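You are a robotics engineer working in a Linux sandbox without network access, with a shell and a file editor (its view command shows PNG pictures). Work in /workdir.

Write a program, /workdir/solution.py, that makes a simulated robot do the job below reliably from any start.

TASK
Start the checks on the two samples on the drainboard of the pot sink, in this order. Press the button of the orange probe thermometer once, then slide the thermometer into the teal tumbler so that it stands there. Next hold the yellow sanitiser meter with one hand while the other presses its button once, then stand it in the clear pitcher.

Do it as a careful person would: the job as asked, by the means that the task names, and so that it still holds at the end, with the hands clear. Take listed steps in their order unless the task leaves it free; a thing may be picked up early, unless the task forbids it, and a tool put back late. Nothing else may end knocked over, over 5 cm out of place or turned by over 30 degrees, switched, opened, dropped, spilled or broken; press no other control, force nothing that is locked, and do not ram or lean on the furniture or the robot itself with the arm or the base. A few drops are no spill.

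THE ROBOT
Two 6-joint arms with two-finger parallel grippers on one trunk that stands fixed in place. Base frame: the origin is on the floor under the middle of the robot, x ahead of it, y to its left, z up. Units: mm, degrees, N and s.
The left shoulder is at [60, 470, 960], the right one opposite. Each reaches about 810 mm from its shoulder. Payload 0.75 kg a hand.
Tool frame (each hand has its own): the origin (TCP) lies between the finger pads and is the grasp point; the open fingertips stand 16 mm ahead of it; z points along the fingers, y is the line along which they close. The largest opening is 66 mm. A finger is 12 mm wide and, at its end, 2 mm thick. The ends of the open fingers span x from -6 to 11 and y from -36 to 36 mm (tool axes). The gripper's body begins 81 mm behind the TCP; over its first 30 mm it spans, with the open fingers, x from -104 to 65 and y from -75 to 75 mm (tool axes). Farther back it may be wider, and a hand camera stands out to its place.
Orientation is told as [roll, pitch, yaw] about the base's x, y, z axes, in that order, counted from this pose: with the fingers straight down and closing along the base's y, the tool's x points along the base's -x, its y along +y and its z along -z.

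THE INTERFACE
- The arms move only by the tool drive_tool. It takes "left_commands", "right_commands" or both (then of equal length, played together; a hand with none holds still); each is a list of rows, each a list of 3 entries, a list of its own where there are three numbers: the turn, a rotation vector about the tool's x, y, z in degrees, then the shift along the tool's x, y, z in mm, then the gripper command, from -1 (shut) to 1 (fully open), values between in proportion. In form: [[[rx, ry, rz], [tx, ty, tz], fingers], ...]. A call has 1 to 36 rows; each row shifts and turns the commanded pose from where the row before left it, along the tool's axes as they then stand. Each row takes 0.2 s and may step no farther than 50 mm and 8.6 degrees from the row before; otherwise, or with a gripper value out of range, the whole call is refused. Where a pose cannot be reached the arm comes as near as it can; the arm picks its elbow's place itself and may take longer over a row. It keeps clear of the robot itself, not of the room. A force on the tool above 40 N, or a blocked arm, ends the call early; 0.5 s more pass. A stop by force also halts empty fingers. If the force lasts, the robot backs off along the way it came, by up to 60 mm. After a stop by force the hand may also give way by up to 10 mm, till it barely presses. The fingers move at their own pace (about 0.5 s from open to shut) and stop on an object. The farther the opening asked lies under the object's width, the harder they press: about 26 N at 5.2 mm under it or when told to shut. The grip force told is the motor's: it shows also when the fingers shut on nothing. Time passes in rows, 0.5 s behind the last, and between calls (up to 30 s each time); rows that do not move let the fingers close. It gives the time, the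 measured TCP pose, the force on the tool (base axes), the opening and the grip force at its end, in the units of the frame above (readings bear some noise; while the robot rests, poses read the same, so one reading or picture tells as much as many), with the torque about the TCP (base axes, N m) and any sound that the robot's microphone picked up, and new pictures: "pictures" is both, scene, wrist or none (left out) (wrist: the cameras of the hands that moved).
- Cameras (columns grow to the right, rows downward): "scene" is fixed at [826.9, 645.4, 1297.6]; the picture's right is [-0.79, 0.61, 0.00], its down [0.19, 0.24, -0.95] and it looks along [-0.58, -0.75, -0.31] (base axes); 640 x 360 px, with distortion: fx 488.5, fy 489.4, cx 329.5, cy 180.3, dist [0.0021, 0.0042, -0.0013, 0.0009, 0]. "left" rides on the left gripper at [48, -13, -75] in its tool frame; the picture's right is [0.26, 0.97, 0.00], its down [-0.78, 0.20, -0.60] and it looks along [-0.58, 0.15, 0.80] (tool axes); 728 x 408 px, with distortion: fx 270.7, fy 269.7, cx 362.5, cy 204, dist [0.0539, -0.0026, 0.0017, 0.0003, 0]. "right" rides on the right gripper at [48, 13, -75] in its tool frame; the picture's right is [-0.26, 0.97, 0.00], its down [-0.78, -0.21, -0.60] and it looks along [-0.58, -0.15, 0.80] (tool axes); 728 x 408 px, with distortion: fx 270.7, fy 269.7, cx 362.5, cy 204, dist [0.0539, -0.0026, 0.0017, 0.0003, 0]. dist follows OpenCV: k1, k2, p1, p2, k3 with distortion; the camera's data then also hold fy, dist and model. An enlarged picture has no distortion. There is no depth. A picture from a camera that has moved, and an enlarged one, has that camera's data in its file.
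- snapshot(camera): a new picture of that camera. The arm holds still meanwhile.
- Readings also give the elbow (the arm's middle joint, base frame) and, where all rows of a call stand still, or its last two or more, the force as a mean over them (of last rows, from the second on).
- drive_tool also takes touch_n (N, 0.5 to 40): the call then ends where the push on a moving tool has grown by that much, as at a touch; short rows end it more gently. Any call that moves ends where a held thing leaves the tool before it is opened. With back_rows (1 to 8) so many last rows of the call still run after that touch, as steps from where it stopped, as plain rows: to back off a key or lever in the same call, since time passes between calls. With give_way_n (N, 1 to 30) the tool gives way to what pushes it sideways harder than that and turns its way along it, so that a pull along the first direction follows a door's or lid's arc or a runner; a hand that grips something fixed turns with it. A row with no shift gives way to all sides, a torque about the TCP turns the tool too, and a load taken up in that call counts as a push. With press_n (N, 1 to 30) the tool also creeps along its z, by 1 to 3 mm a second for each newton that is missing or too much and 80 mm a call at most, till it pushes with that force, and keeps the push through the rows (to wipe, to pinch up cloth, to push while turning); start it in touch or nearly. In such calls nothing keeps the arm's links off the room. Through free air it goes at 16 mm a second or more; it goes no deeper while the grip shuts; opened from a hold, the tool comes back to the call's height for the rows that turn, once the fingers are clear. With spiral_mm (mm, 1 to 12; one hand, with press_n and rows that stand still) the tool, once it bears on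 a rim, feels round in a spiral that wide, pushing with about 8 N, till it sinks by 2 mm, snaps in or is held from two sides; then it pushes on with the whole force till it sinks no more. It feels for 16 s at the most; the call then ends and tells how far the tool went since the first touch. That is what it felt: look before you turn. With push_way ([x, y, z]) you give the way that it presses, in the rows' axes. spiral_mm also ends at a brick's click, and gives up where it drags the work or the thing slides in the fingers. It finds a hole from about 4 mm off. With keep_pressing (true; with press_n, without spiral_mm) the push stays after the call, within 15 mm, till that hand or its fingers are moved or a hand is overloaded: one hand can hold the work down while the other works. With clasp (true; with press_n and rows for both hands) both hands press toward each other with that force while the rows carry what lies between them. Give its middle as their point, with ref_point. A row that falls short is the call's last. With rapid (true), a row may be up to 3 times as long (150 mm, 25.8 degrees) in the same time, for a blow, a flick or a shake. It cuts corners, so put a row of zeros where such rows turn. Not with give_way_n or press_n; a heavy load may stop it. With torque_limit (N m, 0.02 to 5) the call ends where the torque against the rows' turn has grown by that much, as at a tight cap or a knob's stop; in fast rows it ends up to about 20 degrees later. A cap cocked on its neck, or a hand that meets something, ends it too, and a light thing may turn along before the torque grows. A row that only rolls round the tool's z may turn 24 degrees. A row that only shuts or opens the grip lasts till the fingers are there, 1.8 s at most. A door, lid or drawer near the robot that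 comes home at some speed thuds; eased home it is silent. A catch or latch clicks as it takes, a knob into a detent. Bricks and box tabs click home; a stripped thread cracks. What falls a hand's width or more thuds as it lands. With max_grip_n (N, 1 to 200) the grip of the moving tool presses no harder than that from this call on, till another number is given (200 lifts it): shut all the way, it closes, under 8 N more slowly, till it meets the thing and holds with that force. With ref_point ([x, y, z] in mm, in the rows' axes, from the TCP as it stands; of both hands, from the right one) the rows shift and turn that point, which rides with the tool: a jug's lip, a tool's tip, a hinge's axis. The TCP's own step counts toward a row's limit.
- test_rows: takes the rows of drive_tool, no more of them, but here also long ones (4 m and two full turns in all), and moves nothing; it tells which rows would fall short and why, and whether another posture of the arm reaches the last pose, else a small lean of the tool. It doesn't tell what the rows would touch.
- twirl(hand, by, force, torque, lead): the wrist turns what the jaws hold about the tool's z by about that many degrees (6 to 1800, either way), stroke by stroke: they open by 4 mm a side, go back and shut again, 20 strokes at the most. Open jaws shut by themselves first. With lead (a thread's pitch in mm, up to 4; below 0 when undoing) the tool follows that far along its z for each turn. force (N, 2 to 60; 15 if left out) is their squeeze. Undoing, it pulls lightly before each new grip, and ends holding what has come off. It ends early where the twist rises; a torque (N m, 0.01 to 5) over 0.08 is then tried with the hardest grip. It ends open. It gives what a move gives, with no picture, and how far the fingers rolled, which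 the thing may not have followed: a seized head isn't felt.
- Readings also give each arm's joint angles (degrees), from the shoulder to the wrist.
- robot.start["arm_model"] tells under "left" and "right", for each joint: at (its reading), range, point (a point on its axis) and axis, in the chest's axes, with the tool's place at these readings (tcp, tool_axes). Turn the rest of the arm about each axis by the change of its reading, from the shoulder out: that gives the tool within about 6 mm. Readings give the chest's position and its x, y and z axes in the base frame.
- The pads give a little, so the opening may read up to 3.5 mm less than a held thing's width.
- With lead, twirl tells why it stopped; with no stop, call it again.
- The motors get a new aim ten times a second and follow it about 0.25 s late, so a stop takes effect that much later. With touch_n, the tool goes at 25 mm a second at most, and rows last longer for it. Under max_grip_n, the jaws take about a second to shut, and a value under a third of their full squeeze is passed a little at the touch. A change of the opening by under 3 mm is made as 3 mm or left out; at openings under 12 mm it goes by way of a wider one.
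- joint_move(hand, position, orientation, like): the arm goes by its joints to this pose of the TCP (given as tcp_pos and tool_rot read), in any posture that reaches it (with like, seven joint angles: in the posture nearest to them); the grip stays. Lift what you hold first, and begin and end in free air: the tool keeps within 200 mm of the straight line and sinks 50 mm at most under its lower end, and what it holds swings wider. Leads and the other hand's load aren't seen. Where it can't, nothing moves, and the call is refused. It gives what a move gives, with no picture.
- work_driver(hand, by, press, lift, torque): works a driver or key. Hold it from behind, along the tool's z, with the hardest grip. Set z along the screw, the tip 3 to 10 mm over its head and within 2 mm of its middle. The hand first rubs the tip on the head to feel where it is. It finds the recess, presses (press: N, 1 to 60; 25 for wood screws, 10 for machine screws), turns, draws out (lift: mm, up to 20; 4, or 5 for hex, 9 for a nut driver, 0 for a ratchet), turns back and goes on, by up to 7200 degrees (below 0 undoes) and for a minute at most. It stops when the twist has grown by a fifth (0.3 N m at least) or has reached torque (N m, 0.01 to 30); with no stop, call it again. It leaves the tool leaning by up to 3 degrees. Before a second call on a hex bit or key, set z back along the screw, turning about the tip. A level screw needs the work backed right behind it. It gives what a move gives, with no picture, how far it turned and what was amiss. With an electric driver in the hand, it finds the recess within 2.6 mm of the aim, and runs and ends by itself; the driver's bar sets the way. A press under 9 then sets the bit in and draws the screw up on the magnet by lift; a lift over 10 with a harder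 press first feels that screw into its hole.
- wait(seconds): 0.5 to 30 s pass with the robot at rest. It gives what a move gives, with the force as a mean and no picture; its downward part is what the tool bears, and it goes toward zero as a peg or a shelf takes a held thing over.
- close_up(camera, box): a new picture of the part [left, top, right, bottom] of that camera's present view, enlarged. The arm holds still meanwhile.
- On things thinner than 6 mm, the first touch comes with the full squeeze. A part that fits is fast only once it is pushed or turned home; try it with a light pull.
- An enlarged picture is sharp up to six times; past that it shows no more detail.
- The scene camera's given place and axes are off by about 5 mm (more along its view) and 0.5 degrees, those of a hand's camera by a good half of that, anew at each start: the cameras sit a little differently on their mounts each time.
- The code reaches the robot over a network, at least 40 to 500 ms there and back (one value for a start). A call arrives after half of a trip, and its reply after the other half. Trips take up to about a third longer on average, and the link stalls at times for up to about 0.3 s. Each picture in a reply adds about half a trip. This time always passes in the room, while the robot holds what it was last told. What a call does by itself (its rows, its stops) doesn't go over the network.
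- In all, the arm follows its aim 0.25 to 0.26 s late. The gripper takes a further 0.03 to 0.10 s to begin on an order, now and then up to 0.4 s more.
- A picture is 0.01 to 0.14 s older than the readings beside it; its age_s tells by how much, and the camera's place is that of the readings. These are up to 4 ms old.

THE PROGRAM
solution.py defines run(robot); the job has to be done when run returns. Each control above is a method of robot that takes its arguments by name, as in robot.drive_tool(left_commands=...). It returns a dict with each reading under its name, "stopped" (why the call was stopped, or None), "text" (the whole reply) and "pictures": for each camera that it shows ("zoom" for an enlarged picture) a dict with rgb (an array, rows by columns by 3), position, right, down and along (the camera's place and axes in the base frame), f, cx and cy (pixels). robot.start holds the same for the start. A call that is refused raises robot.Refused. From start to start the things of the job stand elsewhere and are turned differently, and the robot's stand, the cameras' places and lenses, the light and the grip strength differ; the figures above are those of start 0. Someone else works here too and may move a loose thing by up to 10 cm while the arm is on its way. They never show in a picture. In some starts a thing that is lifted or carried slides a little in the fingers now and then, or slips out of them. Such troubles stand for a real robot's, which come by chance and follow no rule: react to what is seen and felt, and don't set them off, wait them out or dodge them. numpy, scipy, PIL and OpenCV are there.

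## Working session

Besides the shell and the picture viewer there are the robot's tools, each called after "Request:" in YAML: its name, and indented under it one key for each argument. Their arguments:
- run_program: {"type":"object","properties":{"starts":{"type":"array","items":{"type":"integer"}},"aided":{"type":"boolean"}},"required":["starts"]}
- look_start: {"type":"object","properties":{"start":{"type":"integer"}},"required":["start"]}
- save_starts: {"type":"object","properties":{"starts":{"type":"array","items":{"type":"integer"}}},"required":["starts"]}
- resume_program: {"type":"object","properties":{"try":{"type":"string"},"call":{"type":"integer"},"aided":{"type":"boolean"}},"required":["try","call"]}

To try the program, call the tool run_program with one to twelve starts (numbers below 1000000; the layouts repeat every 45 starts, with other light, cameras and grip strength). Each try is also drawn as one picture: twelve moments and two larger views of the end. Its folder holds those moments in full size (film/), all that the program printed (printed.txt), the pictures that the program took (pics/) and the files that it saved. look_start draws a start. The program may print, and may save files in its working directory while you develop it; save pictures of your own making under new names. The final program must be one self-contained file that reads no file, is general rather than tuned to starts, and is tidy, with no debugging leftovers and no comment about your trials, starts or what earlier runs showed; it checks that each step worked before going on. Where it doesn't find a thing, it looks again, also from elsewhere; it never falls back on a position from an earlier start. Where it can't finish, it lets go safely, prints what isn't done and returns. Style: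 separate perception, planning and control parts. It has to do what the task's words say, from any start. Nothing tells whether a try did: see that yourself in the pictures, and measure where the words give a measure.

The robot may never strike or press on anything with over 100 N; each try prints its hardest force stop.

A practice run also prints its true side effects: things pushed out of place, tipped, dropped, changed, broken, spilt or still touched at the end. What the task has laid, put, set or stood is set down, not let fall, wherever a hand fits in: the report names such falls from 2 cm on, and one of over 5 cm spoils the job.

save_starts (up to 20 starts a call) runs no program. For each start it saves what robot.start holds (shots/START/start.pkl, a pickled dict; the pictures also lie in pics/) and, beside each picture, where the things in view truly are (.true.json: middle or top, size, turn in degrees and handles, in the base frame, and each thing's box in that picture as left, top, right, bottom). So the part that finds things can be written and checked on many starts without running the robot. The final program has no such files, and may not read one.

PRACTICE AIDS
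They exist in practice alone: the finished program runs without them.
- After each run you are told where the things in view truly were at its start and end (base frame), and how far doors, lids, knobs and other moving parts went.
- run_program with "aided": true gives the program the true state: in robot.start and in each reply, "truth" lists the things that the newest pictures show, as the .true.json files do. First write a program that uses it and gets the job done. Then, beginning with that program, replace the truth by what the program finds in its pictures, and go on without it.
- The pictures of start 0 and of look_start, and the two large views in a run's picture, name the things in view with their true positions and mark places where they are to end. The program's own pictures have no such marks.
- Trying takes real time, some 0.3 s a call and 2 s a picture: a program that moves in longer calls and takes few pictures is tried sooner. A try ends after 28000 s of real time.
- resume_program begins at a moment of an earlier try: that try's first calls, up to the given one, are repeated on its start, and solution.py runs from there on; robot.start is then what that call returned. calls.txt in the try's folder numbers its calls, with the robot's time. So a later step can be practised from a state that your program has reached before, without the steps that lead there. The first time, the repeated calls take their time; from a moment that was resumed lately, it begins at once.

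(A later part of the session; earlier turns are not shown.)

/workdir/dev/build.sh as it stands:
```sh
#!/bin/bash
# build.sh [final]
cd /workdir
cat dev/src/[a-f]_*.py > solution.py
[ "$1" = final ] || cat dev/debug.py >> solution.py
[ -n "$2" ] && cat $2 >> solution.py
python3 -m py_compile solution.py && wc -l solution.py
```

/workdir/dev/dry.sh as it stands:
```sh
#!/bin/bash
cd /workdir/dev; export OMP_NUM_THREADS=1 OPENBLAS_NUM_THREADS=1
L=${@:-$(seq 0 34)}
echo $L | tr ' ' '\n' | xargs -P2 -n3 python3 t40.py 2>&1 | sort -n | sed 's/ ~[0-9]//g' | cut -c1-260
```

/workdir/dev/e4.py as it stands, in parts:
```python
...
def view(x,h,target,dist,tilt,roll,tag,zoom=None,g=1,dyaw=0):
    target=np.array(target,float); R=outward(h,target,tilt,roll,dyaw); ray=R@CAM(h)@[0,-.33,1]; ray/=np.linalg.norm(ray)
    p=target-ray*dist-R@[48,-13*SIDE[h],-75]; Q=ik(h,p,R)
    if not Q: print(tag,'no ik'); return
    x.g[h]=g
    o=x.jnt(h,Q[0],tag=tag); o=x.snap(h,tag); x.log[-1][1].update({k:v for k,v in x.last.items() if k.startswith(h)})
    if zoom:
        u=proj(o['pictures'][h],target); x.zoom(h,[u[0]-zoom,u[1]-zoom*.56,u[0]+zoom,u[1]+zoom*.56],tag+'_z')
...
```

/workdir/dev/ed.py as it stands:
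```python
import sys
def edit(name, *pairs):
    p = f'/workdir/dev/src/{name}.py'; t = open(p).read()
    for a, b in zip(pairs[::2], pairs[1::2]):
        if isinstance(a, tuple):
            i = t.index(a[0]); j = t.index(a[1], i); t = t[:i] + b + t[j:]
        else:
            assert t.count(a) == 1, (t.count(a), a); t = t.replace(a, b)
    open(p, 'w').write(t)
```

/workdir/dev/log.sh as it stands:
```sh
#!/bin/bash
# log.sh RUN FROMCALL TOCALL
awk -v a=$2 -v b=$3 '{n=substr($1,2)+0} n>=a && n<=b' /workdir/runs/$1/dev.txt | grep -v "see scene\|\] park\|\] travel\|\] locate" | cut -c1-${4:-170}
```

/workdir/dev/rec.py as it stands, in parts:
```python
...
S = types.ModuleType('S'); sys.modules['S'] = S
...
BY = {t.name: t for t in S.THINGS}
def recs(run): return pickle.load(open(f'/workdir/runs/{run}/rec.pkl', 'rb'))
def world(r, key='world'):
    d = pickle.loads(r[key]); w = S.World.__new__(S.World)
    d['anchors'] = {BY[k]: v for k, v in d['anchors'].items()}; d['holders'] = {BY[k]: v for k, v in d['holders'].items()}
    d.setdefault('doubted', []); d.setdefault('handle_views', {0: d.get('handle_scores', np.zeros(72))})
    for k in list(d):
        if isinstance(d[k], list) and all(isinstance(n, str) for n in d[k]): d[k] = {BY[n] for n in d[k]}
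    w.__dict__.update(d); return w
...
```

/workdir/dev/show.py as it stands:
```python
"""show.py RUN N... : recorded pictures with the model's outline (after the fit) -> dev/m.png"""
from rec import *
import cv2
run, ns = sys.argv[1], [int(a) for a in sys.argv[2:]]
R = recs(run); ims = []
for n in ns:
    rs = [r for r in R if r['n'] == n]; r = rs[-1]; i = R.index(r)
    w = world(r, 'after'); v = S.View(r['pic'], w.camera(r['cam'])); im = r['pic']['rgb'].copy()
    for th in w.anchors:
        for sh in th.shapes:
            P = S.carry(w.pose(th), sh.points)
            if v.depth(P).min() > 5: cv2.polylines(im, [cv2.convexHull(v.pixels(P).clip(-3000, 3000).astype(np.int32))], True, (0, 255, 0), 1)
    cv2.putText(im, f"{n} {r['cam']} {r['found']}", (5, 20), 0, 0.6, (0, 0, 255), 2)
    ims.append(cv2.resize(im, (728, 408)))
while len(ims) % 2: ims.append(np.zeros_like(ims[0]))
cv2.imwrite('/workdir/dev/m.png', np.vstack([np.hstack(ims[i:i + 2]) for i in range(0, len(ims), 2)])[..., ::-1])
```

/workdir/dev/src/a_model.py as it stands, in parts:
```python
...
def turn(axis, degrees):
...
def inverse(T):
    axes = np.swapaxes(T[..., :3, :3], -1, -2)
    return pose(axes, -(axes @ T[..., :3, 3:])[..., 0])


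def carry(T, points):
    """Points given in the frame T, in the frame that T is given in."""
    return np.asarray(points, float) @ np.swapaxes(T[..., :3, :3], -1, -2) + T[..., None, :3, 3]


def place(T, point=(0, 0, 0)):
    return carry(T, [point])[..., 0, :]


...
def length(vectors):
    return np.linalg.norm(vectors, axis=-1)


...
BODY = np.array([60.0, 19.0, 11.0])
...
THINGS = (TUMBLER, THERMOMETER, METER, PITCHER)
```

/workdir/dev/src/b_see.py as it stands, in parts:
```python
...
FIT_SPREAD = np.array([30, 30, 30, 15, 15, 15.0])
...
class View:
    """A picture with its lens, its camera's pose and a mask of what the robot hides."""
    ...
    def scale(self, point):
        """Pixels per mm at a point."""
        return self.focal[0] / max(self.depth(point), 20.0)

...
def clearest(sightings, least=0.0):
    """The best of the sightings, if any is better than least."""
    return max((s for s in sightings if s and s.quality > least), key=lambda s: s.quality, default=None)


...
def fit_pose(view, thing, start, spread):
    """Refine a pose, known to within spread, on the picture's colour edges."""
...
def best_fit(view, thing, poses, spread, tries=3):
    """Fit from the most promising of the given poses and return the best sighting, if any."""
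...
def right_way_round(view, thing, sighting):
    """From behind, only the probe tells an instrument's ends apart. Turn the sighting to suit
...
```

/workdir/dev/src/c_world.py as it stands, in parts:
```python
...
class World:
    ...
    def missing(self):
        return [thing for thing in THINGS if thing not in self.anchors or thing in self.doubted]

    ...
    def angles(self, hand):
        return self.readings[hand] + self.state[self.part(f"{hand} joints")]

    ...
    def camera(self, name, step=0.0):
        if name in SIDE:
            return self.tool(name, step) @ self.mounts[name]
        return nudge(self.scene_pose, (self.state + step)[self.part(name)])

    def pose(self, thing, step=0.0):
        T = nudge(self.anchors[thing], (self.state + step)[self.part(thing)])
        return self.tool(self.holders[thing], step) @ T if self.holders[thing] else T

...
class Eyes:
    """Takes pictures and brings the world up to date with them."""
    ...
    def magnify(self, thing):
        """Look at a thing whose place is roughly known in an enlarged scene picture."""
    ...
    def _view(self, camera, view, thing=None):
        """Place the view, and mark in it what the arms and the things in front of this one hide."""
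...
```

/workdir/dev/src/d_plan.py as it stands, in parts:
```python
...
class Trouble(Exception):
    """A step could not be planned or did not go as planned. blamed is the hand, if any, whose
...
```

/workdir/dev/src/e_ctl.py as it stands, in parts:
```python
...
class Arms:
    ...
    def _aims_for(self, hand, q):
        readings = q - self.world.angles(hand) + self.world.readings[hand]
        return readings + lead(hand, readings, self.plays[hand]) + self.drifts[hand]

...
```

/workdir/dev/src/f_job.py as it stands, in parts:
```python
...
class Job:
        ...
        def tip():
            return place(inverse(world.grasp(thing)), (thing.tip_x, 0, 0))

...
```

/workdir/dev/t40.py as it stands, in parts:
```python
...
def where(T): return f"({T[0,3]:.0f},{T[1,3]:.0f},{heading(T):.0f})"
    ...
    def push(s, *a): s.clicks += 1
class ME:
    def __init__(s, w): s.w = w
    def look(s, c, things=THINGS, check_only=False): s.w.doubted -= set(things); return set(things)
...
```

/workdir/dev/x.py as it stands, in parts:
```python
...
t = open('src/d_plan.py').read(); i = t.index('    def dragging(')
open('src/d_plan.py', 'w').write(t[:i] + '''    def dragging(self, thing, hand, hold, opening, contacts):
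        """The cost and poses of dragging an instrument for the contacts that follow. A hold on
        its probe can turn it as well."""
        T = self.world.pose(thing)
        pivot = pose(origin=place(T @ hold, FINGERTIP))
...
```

```bash
cd /workdir/dev; cat rec.py; cat > t75.py <<'EOF'
from rec import *
import glob
rows=[]
for f in sorted(glob.glob('/workdir/runs/02[78]*/rec.pkl')+glob.glob('/workdir/runs/03[0-9]*/rec.pkl')):
    run=f.split('/')[-2]
    for r in recs(run):
        if r['cam']=='scene' or r['thing'] not in ('thermometer','meter') or not r['found'] or not r['truth']: continue
        n={'thermometer':'probe thermometer','meter':'sanitiser meter'}[r['thing']]; T={t['name']:t for t in r['truth']}
        if n not in T or n+' on key' not in T: continue
        w=world(r,'after'); th=S.THERMOMETER if r['thing']=='thermometer' else S.METER
        if th in w.flat: continue
        P=w.pose(th); v=np.array(T[n+' on key']['centre'],float)-T[n]['centre']
        e=S.place(P,(35,0,18))-S.place(P,(-57.5 if th is S.THERMOMETER else -61.5,0,0))
        ang=np.degrees(np.arccos(np.clip(v@e/S.length(v)/S.length(e),-1,1)))
        s=S.place(S.inverse(P),S.place(w.camera(r['cam']))); el=np.degrees(np.arccos(abs(s[0])/S.length(s)))
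        rows.append((el,ang,S.length(s),w.holders[th]==r['cam'],run,r['n']))
A=np.array([r[:4] for r in rows],float)
for lo,hi in ((0,12),(12,16),(16,20),(20,25),(25,30),(30,40),(40,60),(60,91)):
    for held in (1,0):
        m=(A[:,0]>=lo)&(A[:,0]<hi)&(A[:,3]==held)
        if m.sum(): print(lo,hi,'held' if held else 'free',m.sum(),np.percentile(A[m,1],[50,90,100]).round(1))
print([(round(r[0]),round(r[1]),r[4],r[5]) for r in rows if r[1]>6])
EOF
python3 t75.py
```

```text
"""helpers: load the current sources as module S, and recorded worlds"""
import glob, pickle, types, sys, numpy as np
np.set_printoptions(precision=1, suppress=True, linewidth=200)
S = types.ModuleType('S'); sys.modules['S'] = S
exec(compile(''.join(open(f).read() for f in sorted(glob.glob('/workdir/dev/src/[a-f]_*.py'))), 'S', 'exec'), S.__dict__)
BY = {t.name: t for t in S.THINGS}
def recs(run): return pickle.load(open(f'/workdir/runs/{run}/rec.pkl', 'rb'))
def world(r, key='world'):
    d = pickle.loads(r[key]); w = S.World.__new__(S.World)
    d['anchors'] = {BY[k]: v for k, v in d['anchors'].items()}; d['holders'] = {BY[k]: v for k, v in d['holders'].items()}
    d.setdefault('doubted', []); d.setdefault('handle_views', {0: d.get('handle_scores', np.zeros(72))})
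    for k in list(d):
        if isinstance(d[k], list) and all(isinstance(n, str) for n in d[k]): d[k] = {BY[n] for n in d[k]}
    w.__dict__.update(d); return w
import json
def start(s): return pickle.load(open(f'/workdir/shots/{s}/start.pkl', 'rb'))
def truth_poses(ts):
    T = {t['name']: t for t in ts}; o = {}
    for th, n, k in ((S.THERMOMETER, 'probe thermometer', 57.5), (S.METER, 'sanitiser meter', 61.5)):
        if n in T and n + ' on key' in T:
            d = np.subtract(T[n + ' on key']['centre'], T[n]['centre']); o[th] = S.shift(*T[n]['centre']) @ S.turn(2, np.degrees(np.arctan2(d[1], d[0]))) @ S.shift(k)
    if 'tumbler' in T: o[S.TUMBLER] = S.shift(*T['tumbler']['centre'][:2], S.BOARD_Z)
    if 'pitcher' in T: o[S.PITCHER] = S.shift(*T['pitcher']['centre'][:2], S.BOARD_Z) @ S.turn(2, T['pitcher']['yaw']) @ S.shift(-32)
    return o
def start_truth(s):
    o = truth_poses(sum((json.load(open(f'/workdir/shots/{s}/pics/000_{c}.true.json'))['things'] for c in ('scene', 'left', 'right')), []))
    o.setdefault(S.PITCHER, S.shift(380, -130, S.BOARD_Z)); return o
_D = {}
def surveyed(s):
    """world, views by camera, true poses"""
    if not _D: _D.update(pickle.load(open('/workdir/dev/survey.pkl', 'rb')))
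    d = _D[s]; w = world(d); vs = {c: S.View(p, w.camera(c)) for c, p in d['pics'].items()}
    vs['zoom'] = S.View(d['zoom'], w.camera('scene') @ d['aim'])
    for c in S.SIDE:
        for h in S.finger_hulls(66): vs[c].hide_hull(S.carry(w.tool(c), h))
    return w, vs, {BY[k]: T for k, T in d['truth'].items()}
0 12 held 6 [0.9 1.8 2.2]
0 12 free 1 [13.3 13.3 13.3]
12 16 held 2 [7.  7.7 7.8]
16 20 held 7 [0.8 0.9 1.1]
20 25 held 10 [0.5 1.1 1.1]
20 25 free 3 [0.6 0.9 0.9]
25 30 held 23 [0.7 1.  1.3]
25 30 free 3 [0.9 1.  1. ]
30 40 held 95 [0.6 1.1 2.2]
30 40 free 13 [0.6 0.9 1.2]
40 60 held 144 [  0.6   1.7 159.4]
40 60 free 89 [  0.7   1.4 158.9]
60 91 held 188 [ 0.5  1.1 21.2]
60 91 free 130 [  0.8   2.2 159.2]
[(71, 11, '027_start16', 38), (59, 158, '030_start32', 82), (70, 159, '030_start32', 86), (61, 158, '030_start32', 88), (51, 159, '030_start32', 92), (52, 159, '030_start32', 96), (52, 159, '030_start32', 102), (53, 158, '030_start32', 107), (65, 159, '030_start51', 120), (57, 159, '030_start51', 122), (48, 159, '030_start51', 126), (48, 159, '030_start51', 130), (48, 159, '030_start51', 135), (59, 8, '031_start32', 52), (76, 8, '031_start32', 56), (71, 7, '031_start32', 58), (61, 8, '031_start32', 62), (60, 8, '031_start32', 66), (61, 8, '031_start32', 70), (61, 7, '031_start32', 75), (43, 8, '031_start51', 152), (62, 7, '031_start51', 156), (51, 7, '031_start51', 159), (14, 6, '032_start101', 65), (14, 8, '032_start101', 76), (7, 13, '032_start101', 82), (84, 19, '032_start95', 106), (77, 20, '032_start95', 109), (69, 21, '032_start95', 113)]
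```

```bash
cd /workdir/dev; ./log.sh 032_start95 98 122 170 | head -50; python3 show.py 032_start95 103 106 109 113 2>&1 | tail -3; cp m.png m1.png; python3 show.py 031_start32 52 56 62 70 2>&1 | tail -3
```

```text
[98 188]   drive l 9 [393.4 174.1 994.9] q [26 11 96 40 69 91] F 9 w 0.0   
[99 196]   drive l 36 [ 320.4  330.5 1187.9] q [ 17 -21  90  17  92 -12] F 8 w 0.0   
[100 199]   drive l 10 [ 297.3  356.3 1209.8] q [ 15 -26  89  14  96 -30] F 9 w 0.0   
[101 200]   drive l 2 [ 296.4  357.5 1211. ] q [ 16 -26  89  13  97 -30] F 10 w 66.0   
[102 200] press meter
[102 200]   choose left 2.2 tip[10.   0.  -4.7] b-10 s8 w-0 A180
[102 200] pick_up meter
[102 200]   choose left 2.2 tip[10.   0.  -4.7] b-10 s8 w-0 A180
[103 208]   drive l 2 [ 295.8  357.6 1212.7] q [ 16 -26  88  13  97 -29] F 4 w 54.1   
[104 216]   drive l 36 [ 392.3  143.7 1003. ] q [ 39  23  70  13  89 107] F 19 w 54.1   
[105 217]   drive l 2 [392.2 139.  996.7] q [ 39  24  70  13  89 110] F 19 w 54.1   
[106 217]   see left meter True  (q0.68 d[ 3 -2  7 -1 -8 -1] ok) err [ -5.2  -2.8 -31.5] [-5.2 -2.   0.8]
[107 219]   drive l 4 [388.9 134.  995.5] q [ 42  23  71  10  86 113] F 23 w 54.1   
[107 219]   settled 1.6 [ 1.5  0.7  0.2  0.  -0.4 -0. ]
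[108 221]   drive l 7 [387.8 131.1 944.7] q [ 42  25  78  10  78 112] F 7 w 54.1   
[108 221]   settled 1.9 [ 1.1  0.4  1.4 -0.5 -0.2  0.1]
[109 221]   see left meter True  (q0.66 d[ 0  0  3 -1 -3  0] ok) err [ -5.3  -1.6 -33.3] [-5.4 -1.2  1.5]
[109 221]   settled 1.6 [ 0.7  1.  -0.6  0.1  1.3  0.4]
[110 223]   drive l 5 [383.4 126.8 910. ] q [ 43  27  81   9  73 112] F 6 w 54.1   
[110 223]   settled 0.8 [-0.2 -0.5 -0.6  0.3 -0.2  0.2]
[111 224]   drive l 2 [383.1 126.7 908.9] q [ 43  27  81   9  73 112] F 11 w 38.1   
[112 226]   drive l 7 [382.7 128.2 948.1] q [ 43  25  77   9  79 113] F 9 w 38.1   
[113 226]   see left meter True  (q0.60 d[ 0 -1  0 -1  0 -1] ok) err [ -5.2  -2.5 -33.8] [-6.6 -2.   2.3] held tip[ 9.8 -0.3 -5.5] b-10 s8 w-1 A180
[113 226] hold_out meter
[114 231]   drive l 36 [ 384.6   98.9 1020.6] q [ 44  18  74  13  76 114] F 12 w 0.0 click stopped in row 8 (left hand): the held thing left the tool; the commanded pose 
[114 231] TROUBLE the left arm stopped: stopped in row 8 (left hand): the held thing left the tool; the commanded pose is now the measured one
[114 231] next_step
[115 232]   drive l 2 [ 384.6   98.9 1020.8] q [ 44  18  74  13  76 114] F 12 w 0.0   
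[116 234]   drive l 9 [ 387.3  119.5 1084.1] q [ 42  16  66  13  85 114] F 8 w 0.0   
[117 242]   drive l 36 [ 299.8  354.  1205.7] q [ 15 -26  90  14  95 -28] F 14 w 0.0   
[118 243]   drive l 1 [ 298.2  356.2 1206.8] q [ 15 -26  90  14  96 -30] F 14 w 0.0   
[119 244]   drive l 2 [ 297.9  356.8 1206.6] q [ 15 -26  90  14  96 -30] F 9 w 66.0   
[120 244] press meter
[120 244]   choose left 2.9 tip[10.   0.  -4.4] b-20 s0 w-0 A
[120 244]   choose left 0.2 tip[-110.    0.   -4.] b10 s0 w0 B
[120 244]   choose left 1.4 tip[-3.9  1.7  6.5] b-11 s-15 w-53 A
[120 244] pick_up meter
[120 244]   choose left 2.9 tip[10.   0.  -4.4] b-20 s0 w-0 A
[121 254]   drive l 2 [ 296.8  356.6 1205.9] q [ 15 -26  90  14  96 -30] F 9 w 54.1   
[122 261]   drive l 34 [404.4 105.  990.7] q [40 28 65 17 86 95] F 20 w 54.1   
    rs = [r for r in R if r['n'] == n]; r = rs[-1]; i = R.index(r)
                                            ~~^^^^
IndexError: list index out of range
```

```bash
cd /workdir/dev; awk '{n=substr($1,2)+0} n>=88 && n<=102' ../runs/032_start95/dev.txt | grep -v "\] park\|\] travel\|\] locate\|tumbler\|pitcher\| thermometer" | cut -c1-200; awk '{n=substr($1,2)+0} n>=114 && n<=124' ../runs/032_start95/dev.txt | grep "see.* meter" | cut -c1-200; grep -h "click" ../runs/0[23]*/dev.txt | grep -v "w [0-4]\.[0-9] click *$\|did not click" | cut -c1-200 | head; python3 show.py 032_start95 102 106 109 113 120 2>&1 | tail -3
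```

```text
[88 167]   drive l 2 [ 295.9  357.8 1210.7] q [ 16 -26  89  13  96 -29] F 6 w 54.1   
[89 175]   drive l 36 [ 380.6  187.8 1043.9] q [26  6 94 37 75 81] F 6 w 54.1   
[90 177]   drive l 9 [389.  162.4 977.4] q [28 14 96 40 67 91] F 7 w 54.1   
[91 177]   see left meter True  (q0.89 d[ 0  0 -1  1 -1  0] ok) err [-3.8 -4.7  0.1] [-4. -5. -0.]
[91 177]   settled 1.9 [ 1.1  0.7  1.4 -0.5 -0.5 -0.2]
[92 180]   drive l 7 [386.7 157.2 929.5] q [ 29  17 101  43  61  85] F 7 w 54.1   
[92 180]   settled 0.8 [-0.2  0.3  0.6 -0.1 -0.2  0.2]
[93 180]   see left meter True  (q0.90 d[-1  0  0  1  0  0] ok) err [-3.9 -4.3  0.1] [-4.1 -4.7 -0. ]
[93 180]   settled 1.2 [ 0.3  0.3  1.  -0.3 -0.4  0.2]
[94 181]   drive l 5 [380.4 137.1 903.6] q [ 31  20 102  45  56  83] F 7 w 54.1   
[94 181]   settled 1.1 [-0.6  0.6 -0.6 -0.2 -0.2  0.1]
[95 183]   drive l 2 [380.3 136.2 902.4] q [ 32  20 102  46  56  83] F 7 w 37.1   
[96 185]   drive l 7 [382.6 136.3 944.4] q [31 17 99 42 60 89] F 3 w 0.0  stopped in row 7 (left hand): the held thing left the tool; the commanded pose is now the measured one 
[96 185] TROUBLE the left arm stopped: stopped in row 7 (left hand): the held thing left the tool; the commanded pose is now the measured one
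[96 185] next_step
[97 186]   drive l 2 [382.6 136.3 944.5] q [31 17 99 42 60 89] F 3 w 0.0   
[98 188]   drive l 9 [393.4 174.1 994.9] q [26 11 96 40 69 91] F 9 w 0.0   
[99 196]   drive l 36 [ 320.4  330.5 1187.9] q [ 17 -21  90  17  92 -12] F 8 w 0.0   
[100 199]   drive l 10 [ 297.3  356.3 1209.8] q [ 15 -26  89  14  96 -30] F 9 w 0.0   
[101 200]   drive l 2 [ 296.4  357.5 1211. ] q [ 16 -26  89  13  97 -30] F 10 w 66.0   
[102 200]   see scene meter True  (q0.68 d[0 0 0 0 0 0] ok) (q0.68 d[0 0 0 0 0 0] ok) err [ -5.8  -1.4 -28.6] [-4.2 -0.6 -1.6]
[102 200] press meter
[102 200]   choose left 2.2 tip[10.   0.  -4.7] b-10 s8 w-0 A180
[102 200] pick_up meter
[102 200]   choose left 2.2 tip[10.   0.  -4.7] b-10 s8 w-0 A180
[120 244]   see scene meter True  (q0.65 d[  0   0 -10   2   0   0] ok) (q0.65 d[  0   0 -10   2   0   0] ok) err [-3.2 -3.3  0. ] [-5.4 -1.6 -0. ]
[123 261]   see left meter True  (q0.92 d[ 1  0  0  2  0 -1] ok) err [-4.  -3.1 -0. ] [-5.3 -2.1  0. ]
[41 75]   drive l 36 [ 506.    97.3 1083.1] q [ 38  26  54   7  70 -93] F 5 w 0.0 click stopped in row 21 (left hand): the held thing left the tool; the commanded pose is now the measured one 
[56 123]   drive l 2 [ 478.7  175.7 1141.2] q [25 16 59 27 82 83] F 24 w 60.1 thud, click  
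[110 209]   drive l 2 [ 308.4  -12.7 1222.4] q [ 61   6  68   6  50 114] F 18 w 60.2 click  
[70 133]   drive r 2 [ 502.7 -223.3  974.9] q [ 35  32  60 -15  89 -85] F 9 w 60.3 click  
[53 90]   drive l 2 [ 544.4  122.6 1062.9] q [ 34  31  49   4  72 -88] F 8 w 59.6 click  
[105 198]   drive r 2 [ 375.6  -17.4 1133.4] q [ 48  19  57  20  72 103] F 17 w 60.0 click, thud  
[134 236]   drive r 2 [ 426.4 -128.6 1113.1] q [ 43  16  60   1  84 106] F 6 w 60.1 click  
[86 177]   drive l 2 [ 425.2  325.6 1177.6] q [ 43   2  77 -46  97 -71] F 20 w 60.3 click  
[43 92]   drive l 2 [ 446.5  269.9 1219.1] q [ 13   2  66  34  88 102] F 14 w 60.1 thud, thud, click, click  
[151 342]   drive r 2 [ 389.4 -121.6 1158.9] q [ 40   5  71  16  74 112] F 6 w 60.2 thud, click, click  
```

View /workdir/dev/m.png

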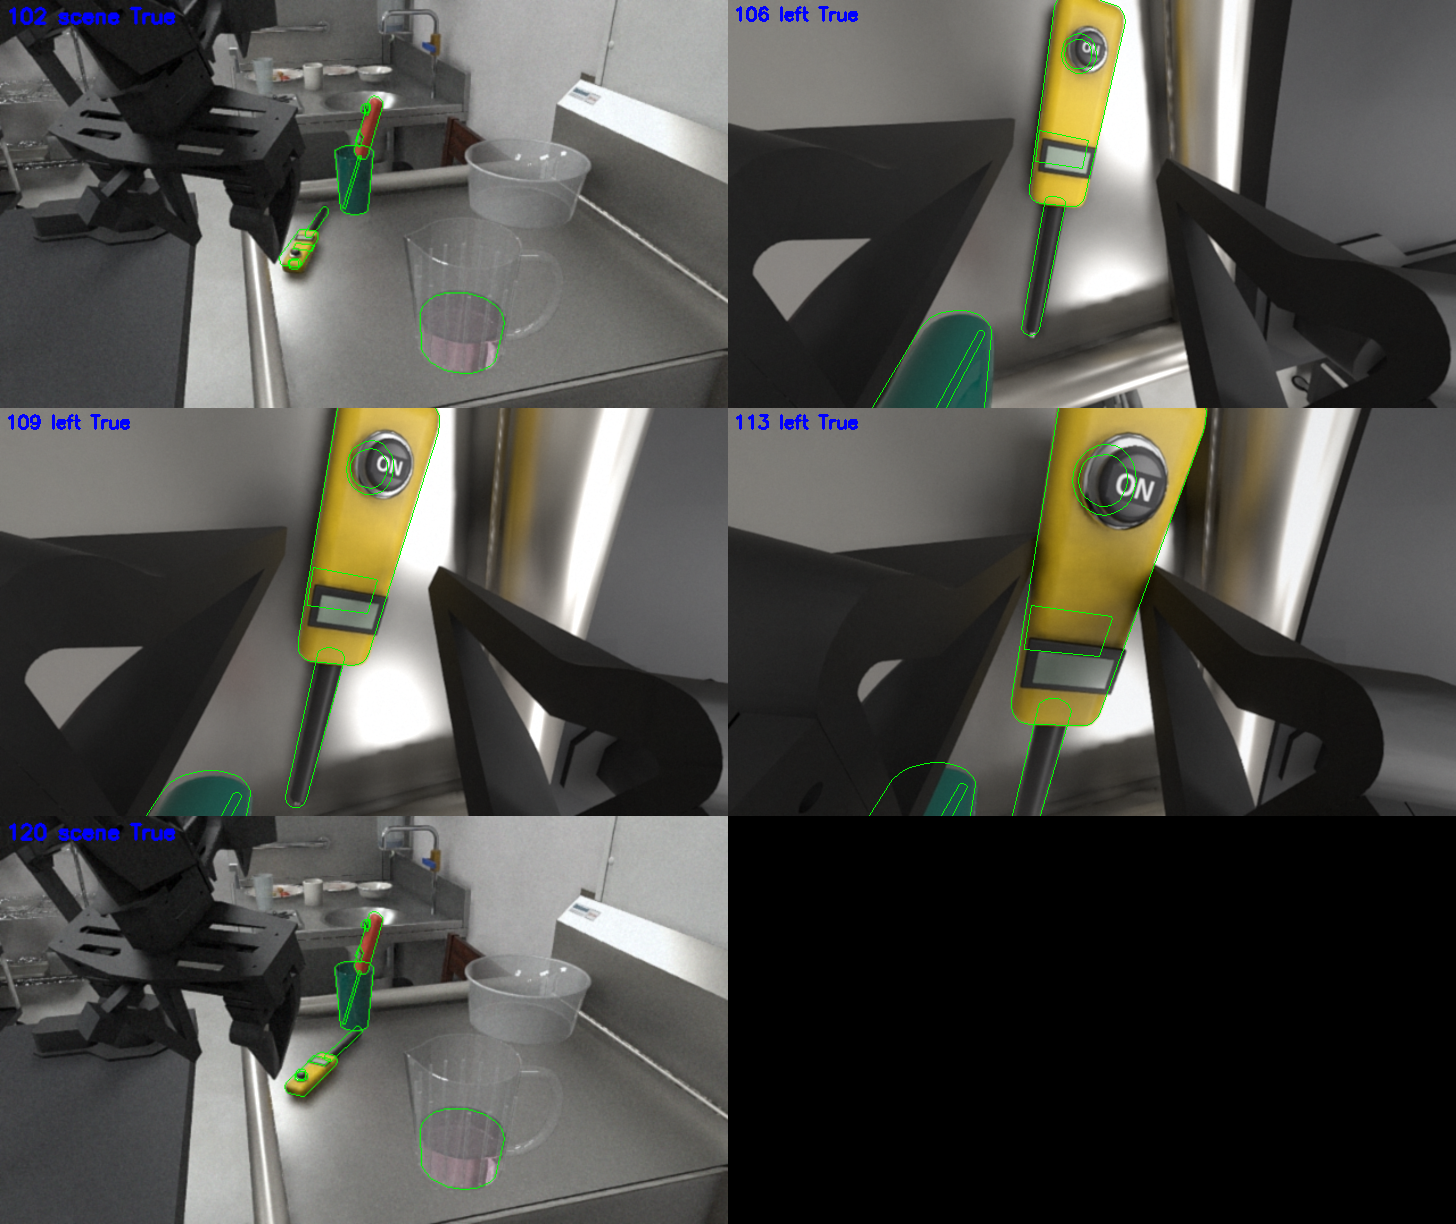

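```bash
cd /workdir/dev; python3 show.py 031_start32 52 56 62 70 2>&1 | tail -3; grep -h "see.* thermometer" ../runs/031_start32/dev.txt | awk '{n=substr($1,2)+0} n>=44 && n<=76' | cut -c1-170; grep -h "see.* meter\|TROUB" ../runs/031_start51/dev.txt | awk '{n=substr($1,2)+0} n>=110 && n<=175' | cut -c1-170
```

```text
[50 111]   see scene thermometer False  
[52 114]   see left thermometer True  (q0.75 d[0 0 0 0 0 0] ok) (q0.75 d[0 0 0 0 0 0] ok) err [-13.3  -9.4 -15.6] [-3.4 -9.2 -8.1]
[56 123]   see left thermometer True  (q0.89 d[ 1  0 -2 -4  1  0] ok) err [-12.7  -9.  -12. ] [-2.2 -9.  -5.3]
[58 126]   see left thermometer True  (q0.88 d[-2  0 -2 -1  1  0] ok) err [-12.6  -8.7 -10.8] [-2.5 -8.8 -4.3]
[62 132]   see left thermometer True  (q0.82 d[-6  2 -2  3  1 -1] ok) err [-14.7 -13.   -9.1] [ -3.8 -13.2  -3.2] held tip[-2.3  0.8 -9.5] b0 s1 w-0 A180
[66 155]   see left thermometer True  (q0.84 d[-1  1  0 -2  0  0] ok) err [  9.7  -7.8 -14.5] [ -2.3  -4.1 -13.5] held tip[-1.2  1.3 -9.3] b1 s1 w-0 A180
[67 155]   see scene thermometer True  (q0.96 d[14 -1 -9 -5  2 -1] ok) err [ 7.9 -8.7 -1.9] [-3.5 -3.9 -0.3] held tip[ -5.7   1.3 -10.3] b-1 s1 w-0 A180
[70 159]   see left thermometer True  (q0.80 d[-5  0  2 -4  2  0] ok) err [ 8.3 -6.7 -7. ] [-4.4 -5.6 -6.6] held tip[-1.7  1.5 -9.1] b1 s1 w-0 A180
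[71 159]   see scene thermometer True  (q0.80 d[  5  -4  -8 -10  -3   1] ok) err [ 7.7 -8.2 -3. ] [-4.2 -5.1 -2.2] held tip[-4.4  1.7 -9.5] b-0 s-1 w-0 A-180
[75 165]   see left thermometer True  (q0.80 d[-4  0  0  2  1  0] ok) err [ 8.7 -6.4 -6.6] [-2.7 -4.1 -6.6] held tip[-1.   1.6 -9.1] b0 s0 w-0 A180
[76 165]   see scene thermometer True  (q0.75 d[ 4 -3 -7  0 -1  0] ok) err [ 8.3 -6.5 -3.9] [-3.1 -3.4 -2.5] held tip[-2.7  1.5 -9.7] b-0 s1 w-0 A180
[110 213] TROUBLE left the tool
[116 227]   see scene meter False  
[118 229]   see left meter True  (q0.54 d[0 0 4 0 0 0] ok) (q0.54 d[0 0 4 0 0 0] ok) err [ 3.1  1.2 24. ] [ 3.5  1.1 -5. ]
[122 238]   see left meter False  err [ 3.1  1.2 24. ] [ 3.5  1.1 -5. ]
[122 238] TROUBLE the left hand does not see the meter
[125 246]   see scene meter True  (q0.49 d[16 -9 -4  1 -4  2] ok) err [ 3.1  1.2 24. ] [ 3.5  1.1 -5. ]
[128 256]   see left meter False  err [ 3.1  1.2 24. ] [ 3.5  1.1 -5. ]
[128 256] TROUBLE the left hand does not see the meter
[131 264]   see scene meter True  (q0.46 d[ 9 -6  4  2  0  0] ok) err [ 3.1  1.2 24. ] [ 3.5  1.1 -5. ]
[135 278]   see left meter True  (q0.53 d[-3 -2 12  1 -1  1] ok) err [-1.6  2.7 24.1] [-1.4  2.2 -4.9]
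[138 282]   see left meter True  (q0.50 d[-2  1  5  0 -1  0] ok) err [-2.2  4.2 24.2] [-2.3  3.5 -4.9]
[143 290]   see left meter False  err [-32.2 -47.8  21. ] [-26.3 -42.5 -10. ]
[147 301]   see left meter False  err [-32.2 -47.8  21. ] [-26.3 -42.5 -10. ]
[147 301] TROUBLE the left hand does not see the meter
[150 309]   see scene meter False  err [-32.2 -47.8  21. ] [-26.3 -42.5 -10. ]
[152 310]   see left meter True  (q0.78 d[0 0 0 0 0 0] ok) (q0.78 d[0 0 0 0 0 0] ok) err [ -9.4  -1.3 -12.7] [-0.9  5.5 -3.6]
[156 320]   see left meter True  (q0.84 d[1 1 1 6 2 0] ok) err [ -8.8  -2.1 -13.1] [-0.9  4.7 -6.1]
[159 324]   see left meter True  (q0.80 d[ 0  1 -3 10  0  0] ok) err [ -8.7  -1.7 -11.1] [-1.5  4.6 -4.7]
[165 332]   see left meter True  (q0.77 d[-1  0 -1 13  0  0] ok) err [-9.  -1.2 -8.9] [-2.3  3.4 -3.2] held tip[-24.1   0.4  -7.4] b-10 s3 w-0 B-180
[168 342]   see left meter True  (q0.66 d[0 0 1 2 0 0] ok) err [-7.1 -1.3 -4.5] [ 2.   1.9 -1.9] held tip[-24.3   0.2  -7. ] b-10 s2 w-0 B-180
[172 355]   see right meter True  (q0.85 d[ 3  6 -7 35  0 -1] NO) (q0.85 d[0 0 0 0 0 0] ok) err [-3.1  6.1  3.5] [-5.3  6.2  4.5] held tip[-27.   -3.  -15.2] b-12 s-32 w1
[172 355] TROUBLE the meter is not where it was
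```

View /workdir/dev/m.png

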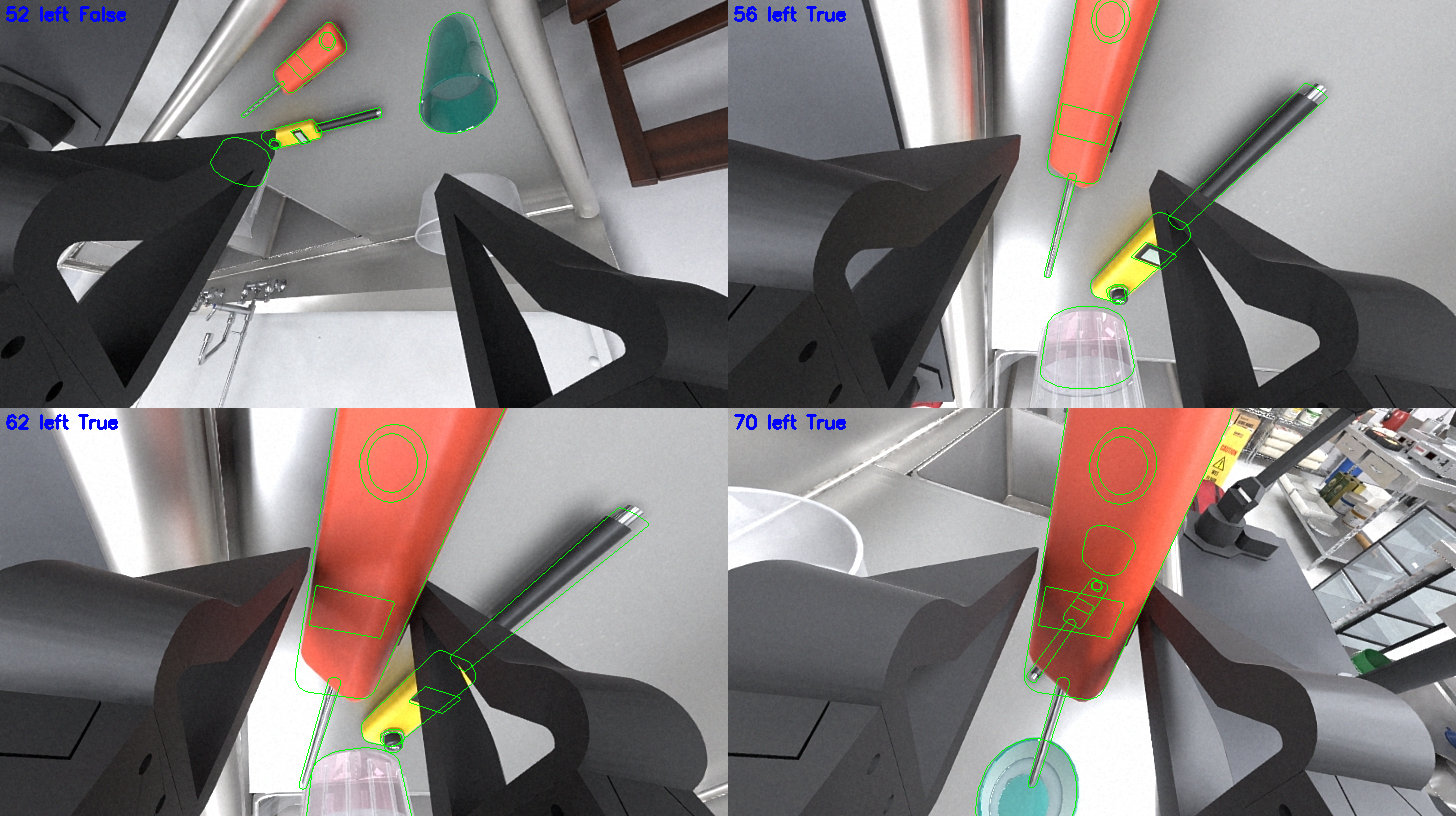

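```bash
cd /workdir/dev; cat > t76.py <<'EOF'
from rec import *
import glob, multiprocessing as mp
def one(run):
    out=[]
    for r in recs(run):
        if r['thing'] not in ('thermometer','meter') or not r['found']: continue
        w=world(r,'after'); th=BY[r['thing']]; e=S.Eyes(None,w); v=S.View(r['pic'],np.eye(4))
        if r['cam']=='scene' and 'dist' not in r['pic']: pass
        e._view(r['cam'],v,th); T=w.pose(th); sc=v.scale(S.place(T))
        if sc<0.9: continue
        s=S.fit_pose(v,th,T,S.FIT_SPREAD)
        if not s or s.quality>0.8 or s.quality<0.45: continue
        q=[S.fit_pose(v,th,s.pose@S.turn(a,180),S.FIT_SPREAD) for a in (0,1)]
        out.append((run,r['n'],r['cam'],r['thing'],round(sc,1),round(s.quality,2),round(max(x.quality if x else 0 for x in q),2)))
    return out
if __name__=='__main__':
    runs=[f.split('/')[-2] for f in sorted(glob.glob('/workdir/runs/02[78]*/rec.pkl')+glob.glob('/workdir/runs/03[0-9]*/rec.pkl'))]
    R=sum(mp.Pool(2).map(one,runs),[]); print(len(R))
    for x in sorted(R,key=lambda x:x[5]-x[6])[:32]: print(*x)
EOF
OMP_NUM_THREADS=1 OPENBLAS_NUM_THREADS=1 python3 t76.py
```

```text
216
031_start51 138 left meter 1.9 0.5 0.99
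031_start51 135 left meter 1.5 0.53 0.99
032_start95 113 left meter 2.8 0.6 0.91
032_start95 109 left meter 2.2 0.66 0.93
032_start95 106 left meter 1.6 0.68 0.89
027_start31 85 right meter 1.6 0.78 0.84
028_start49 95 right meter 1.6 0.79 0.85
032_start91 76 right meter 1.7 0.76 0.82
028_start0 9 scene meter 1.9 0.49 0.52
027_start21 121 left meter 1.6 0.79 0.82
032_start96 104 right meter 1.6 0.79 0.82
031_start54 124 right thermometer 2.9 0.72 0.73
027_start21 118 left meter 1.4 0.78 0.78
027_start22 128 right meter 1.7 0.67 0.67
031_start54 150 left thermometer 2.7 0.78 0.78
032_start96 101 right meter 1.4 0.78 0.78
030_start62 32 left thermometer 1.6 0.7 0.69
032_start101 9 scene meter 1.9 0.6 0.59
032_start97 62 left meter 1.5 0.73 0.72
031_start52 65 left meter 1.4 0.67 0.65
032_start97 64 left meter 1.6 0.49 0.47
032_start97 9 scene meter 1.9 0.57 0.54
031_start52 75 left meter 1.9 0.8 0.77
032_start97 100 left meter 1.5 0.78 0.75
031_start52 73 left meter 1.9 0.76 0.72
032_start101 61 left thermometer 1.7 0.73 0.68
027_start19 138 right meter 1.8 0.75 0.69
030_start59 9 scene meter 1.9 0.75 0.69
028_start46 102 right meter 1.8 0.73 0.66
028_start46 177 right meter 2.2 0.72 0.65
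032_start95 12 scene meter 1.9 0.58 0.51
032_start97 37 left thermometer 2.0 0.7 0.63
```

```bash
cd /workdir/dev; cat > /tmp/e.py <<'EOF'
from ed import edit
edit('b_see',
'''def outline(view, thing, T):
''', '''def shows_face(view, T):
    """Whether the side of an instrument with the button is turned toward the camera."""
    return place(inverse(T), place(view.pose))[..., Z] > BODY[Z] + 5


def outline(view, thing, T):
''',
'''    face_shown = place(inverse(T), place(view.pose))[Z] > BODY[Z] + 5
''', '',
'(shape.colour < 0 and not face_shown)', '(shape.colour < 0 and not shows_face(view, T))',
'''    if place(inverse(T), place(view.pose))[Z] > BODY[Z]:
''', '''    if shows_face(view, T):
''',
'np.where(origin[:, 0, Z] > BODY[Z] + 5, 1 -', 'np.where(shows_face(view, poses), 1 -',
'''(0.012 * pixel) ** 2)
    return covariance
''', '''(0.012 * pixel) ** 2)
    if isinstance(thing, Instrument) and abs(sight[X]) > 0.94 * length(sight):
        # Seen end-on, an instrument can swing about its near end with little change to the picture.
        lever = np.sign(sight[X]) * np.radians(BODY[X])
        swings = 7 * np.array([(0, 0, lever, 0, 1, 0), (0, -lever, 0, 0, 0, 1)])
        covariance += swings.T @ swings
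    return covariance
''',
'''def handle_scores(view, T):
''', '''def right_side_up(view, thing, sighting):
    """Turn a poor sighting of an instrument over if a close picture suits it clearly better so."""
    if sighting.quality > 0.75 or view.scale(place(sighting.pose)) < 1:
        return sighting
    fits = [fit_pose(view, thing, sighting.pose @ turn(axis, 180), FIT_SPREAD) for axis in (X, Y)]
    turned = clearest(fits, max(sighting.quality + 0.15, 0.75))
    if turned and not shows_face(view, turned.pose):
        turned = right_way_round(view, thing, turned)
    return turned or sighting


def handle_scores(view, T):
''')
edit('c_world',
'''                sighting = best_fit(view, thing, guesses, spread)
        agrees =''', '''                sighting = best_fit(view, thing, guesses, spread)
            if sighting and isinstance(thing, Instrument):
                sighting = right_side_up(view, thing, sighting)
        agrees =''')
edit('e_ctl',
'''        self.drifts[hand] = np.clip(self.drifts[hand] + 0.6 * behind, -self.MOST_DRIFT, self.MOST_DRIFT)
        if abs(behind).max() > 8:
''', '''        if eased and abs(behind + self.drifts[hand]).max() > self.MOST_DRIFT + 1:
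            # In free air so great a lag means that the robot's own command lies elsewhere.
            self.drifts[hand] = np.zeros(6)
            self.aims[hand] = self._aims_for(hand, self.world.angles(hand))
        else:
            self.drifts[hand] = np.clip(self.drifts[hand] + 0.6 * behind, -self.MOST_DRIFT, self.MOST_DRIFT)
        if abs(behind).max() > 8:
''',
'''at a pace of 1 a row is 25 mm or 5 degrees long."""''', '''at a pace of 1 a row is 25 mm or 5 degrees long. A
        move through free air is eased in and out."""''')
edit('f_job',
'''            raise Trouble(f"the {world.missing()[0].name} is nowhere to be seen")
''', '''            raise Trouble(f"the {world.missing()[0].name} is nowhere to be seen")
        for thing in THINGS:
            if thing not in world.flat and not world.holders[thing]:
                self.eyes.magnify(thing)
''',
'''        """Check where the things are; look for missing ones from other places."""''',
'''        """Check where the things are. Look for missing ones from other places, and closely at
        those that don't rest flat on the board."""''',
'''        tip = place(T, (thing.tip_x, 0, 0))
        return length(tip[:2]) < vessel.radius + 10 and tip[Z] < 30
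''', '''        tip, halfway = carry(T, [(thing.tip_x, 0, 0), (thing.tip_x + vessel.height / 2, 0, 0)])
        return length(halfway[:2]) < vessel.radius + 5 and tip[Z] < 30
''')
EOF
PYTHONPATH=. python3 /tmp/e.py; sed -i 's/^class ME:/class ME:\n    def magnify(s, t): pass/' t40.py; ./build.sh debug; ./dry.sh 11 | cut -c1-150
```

```text
2195 solution.py
11 P l0.7 t30 G l0.6 -8/30/0A I0.0 | G r3.4 10/-30/8A j52 M2.2(358,12,140)z55r0 P l1.3 t43 >(358,-18,150) G r1.6 10/10/8A I0.6 | 13s
```

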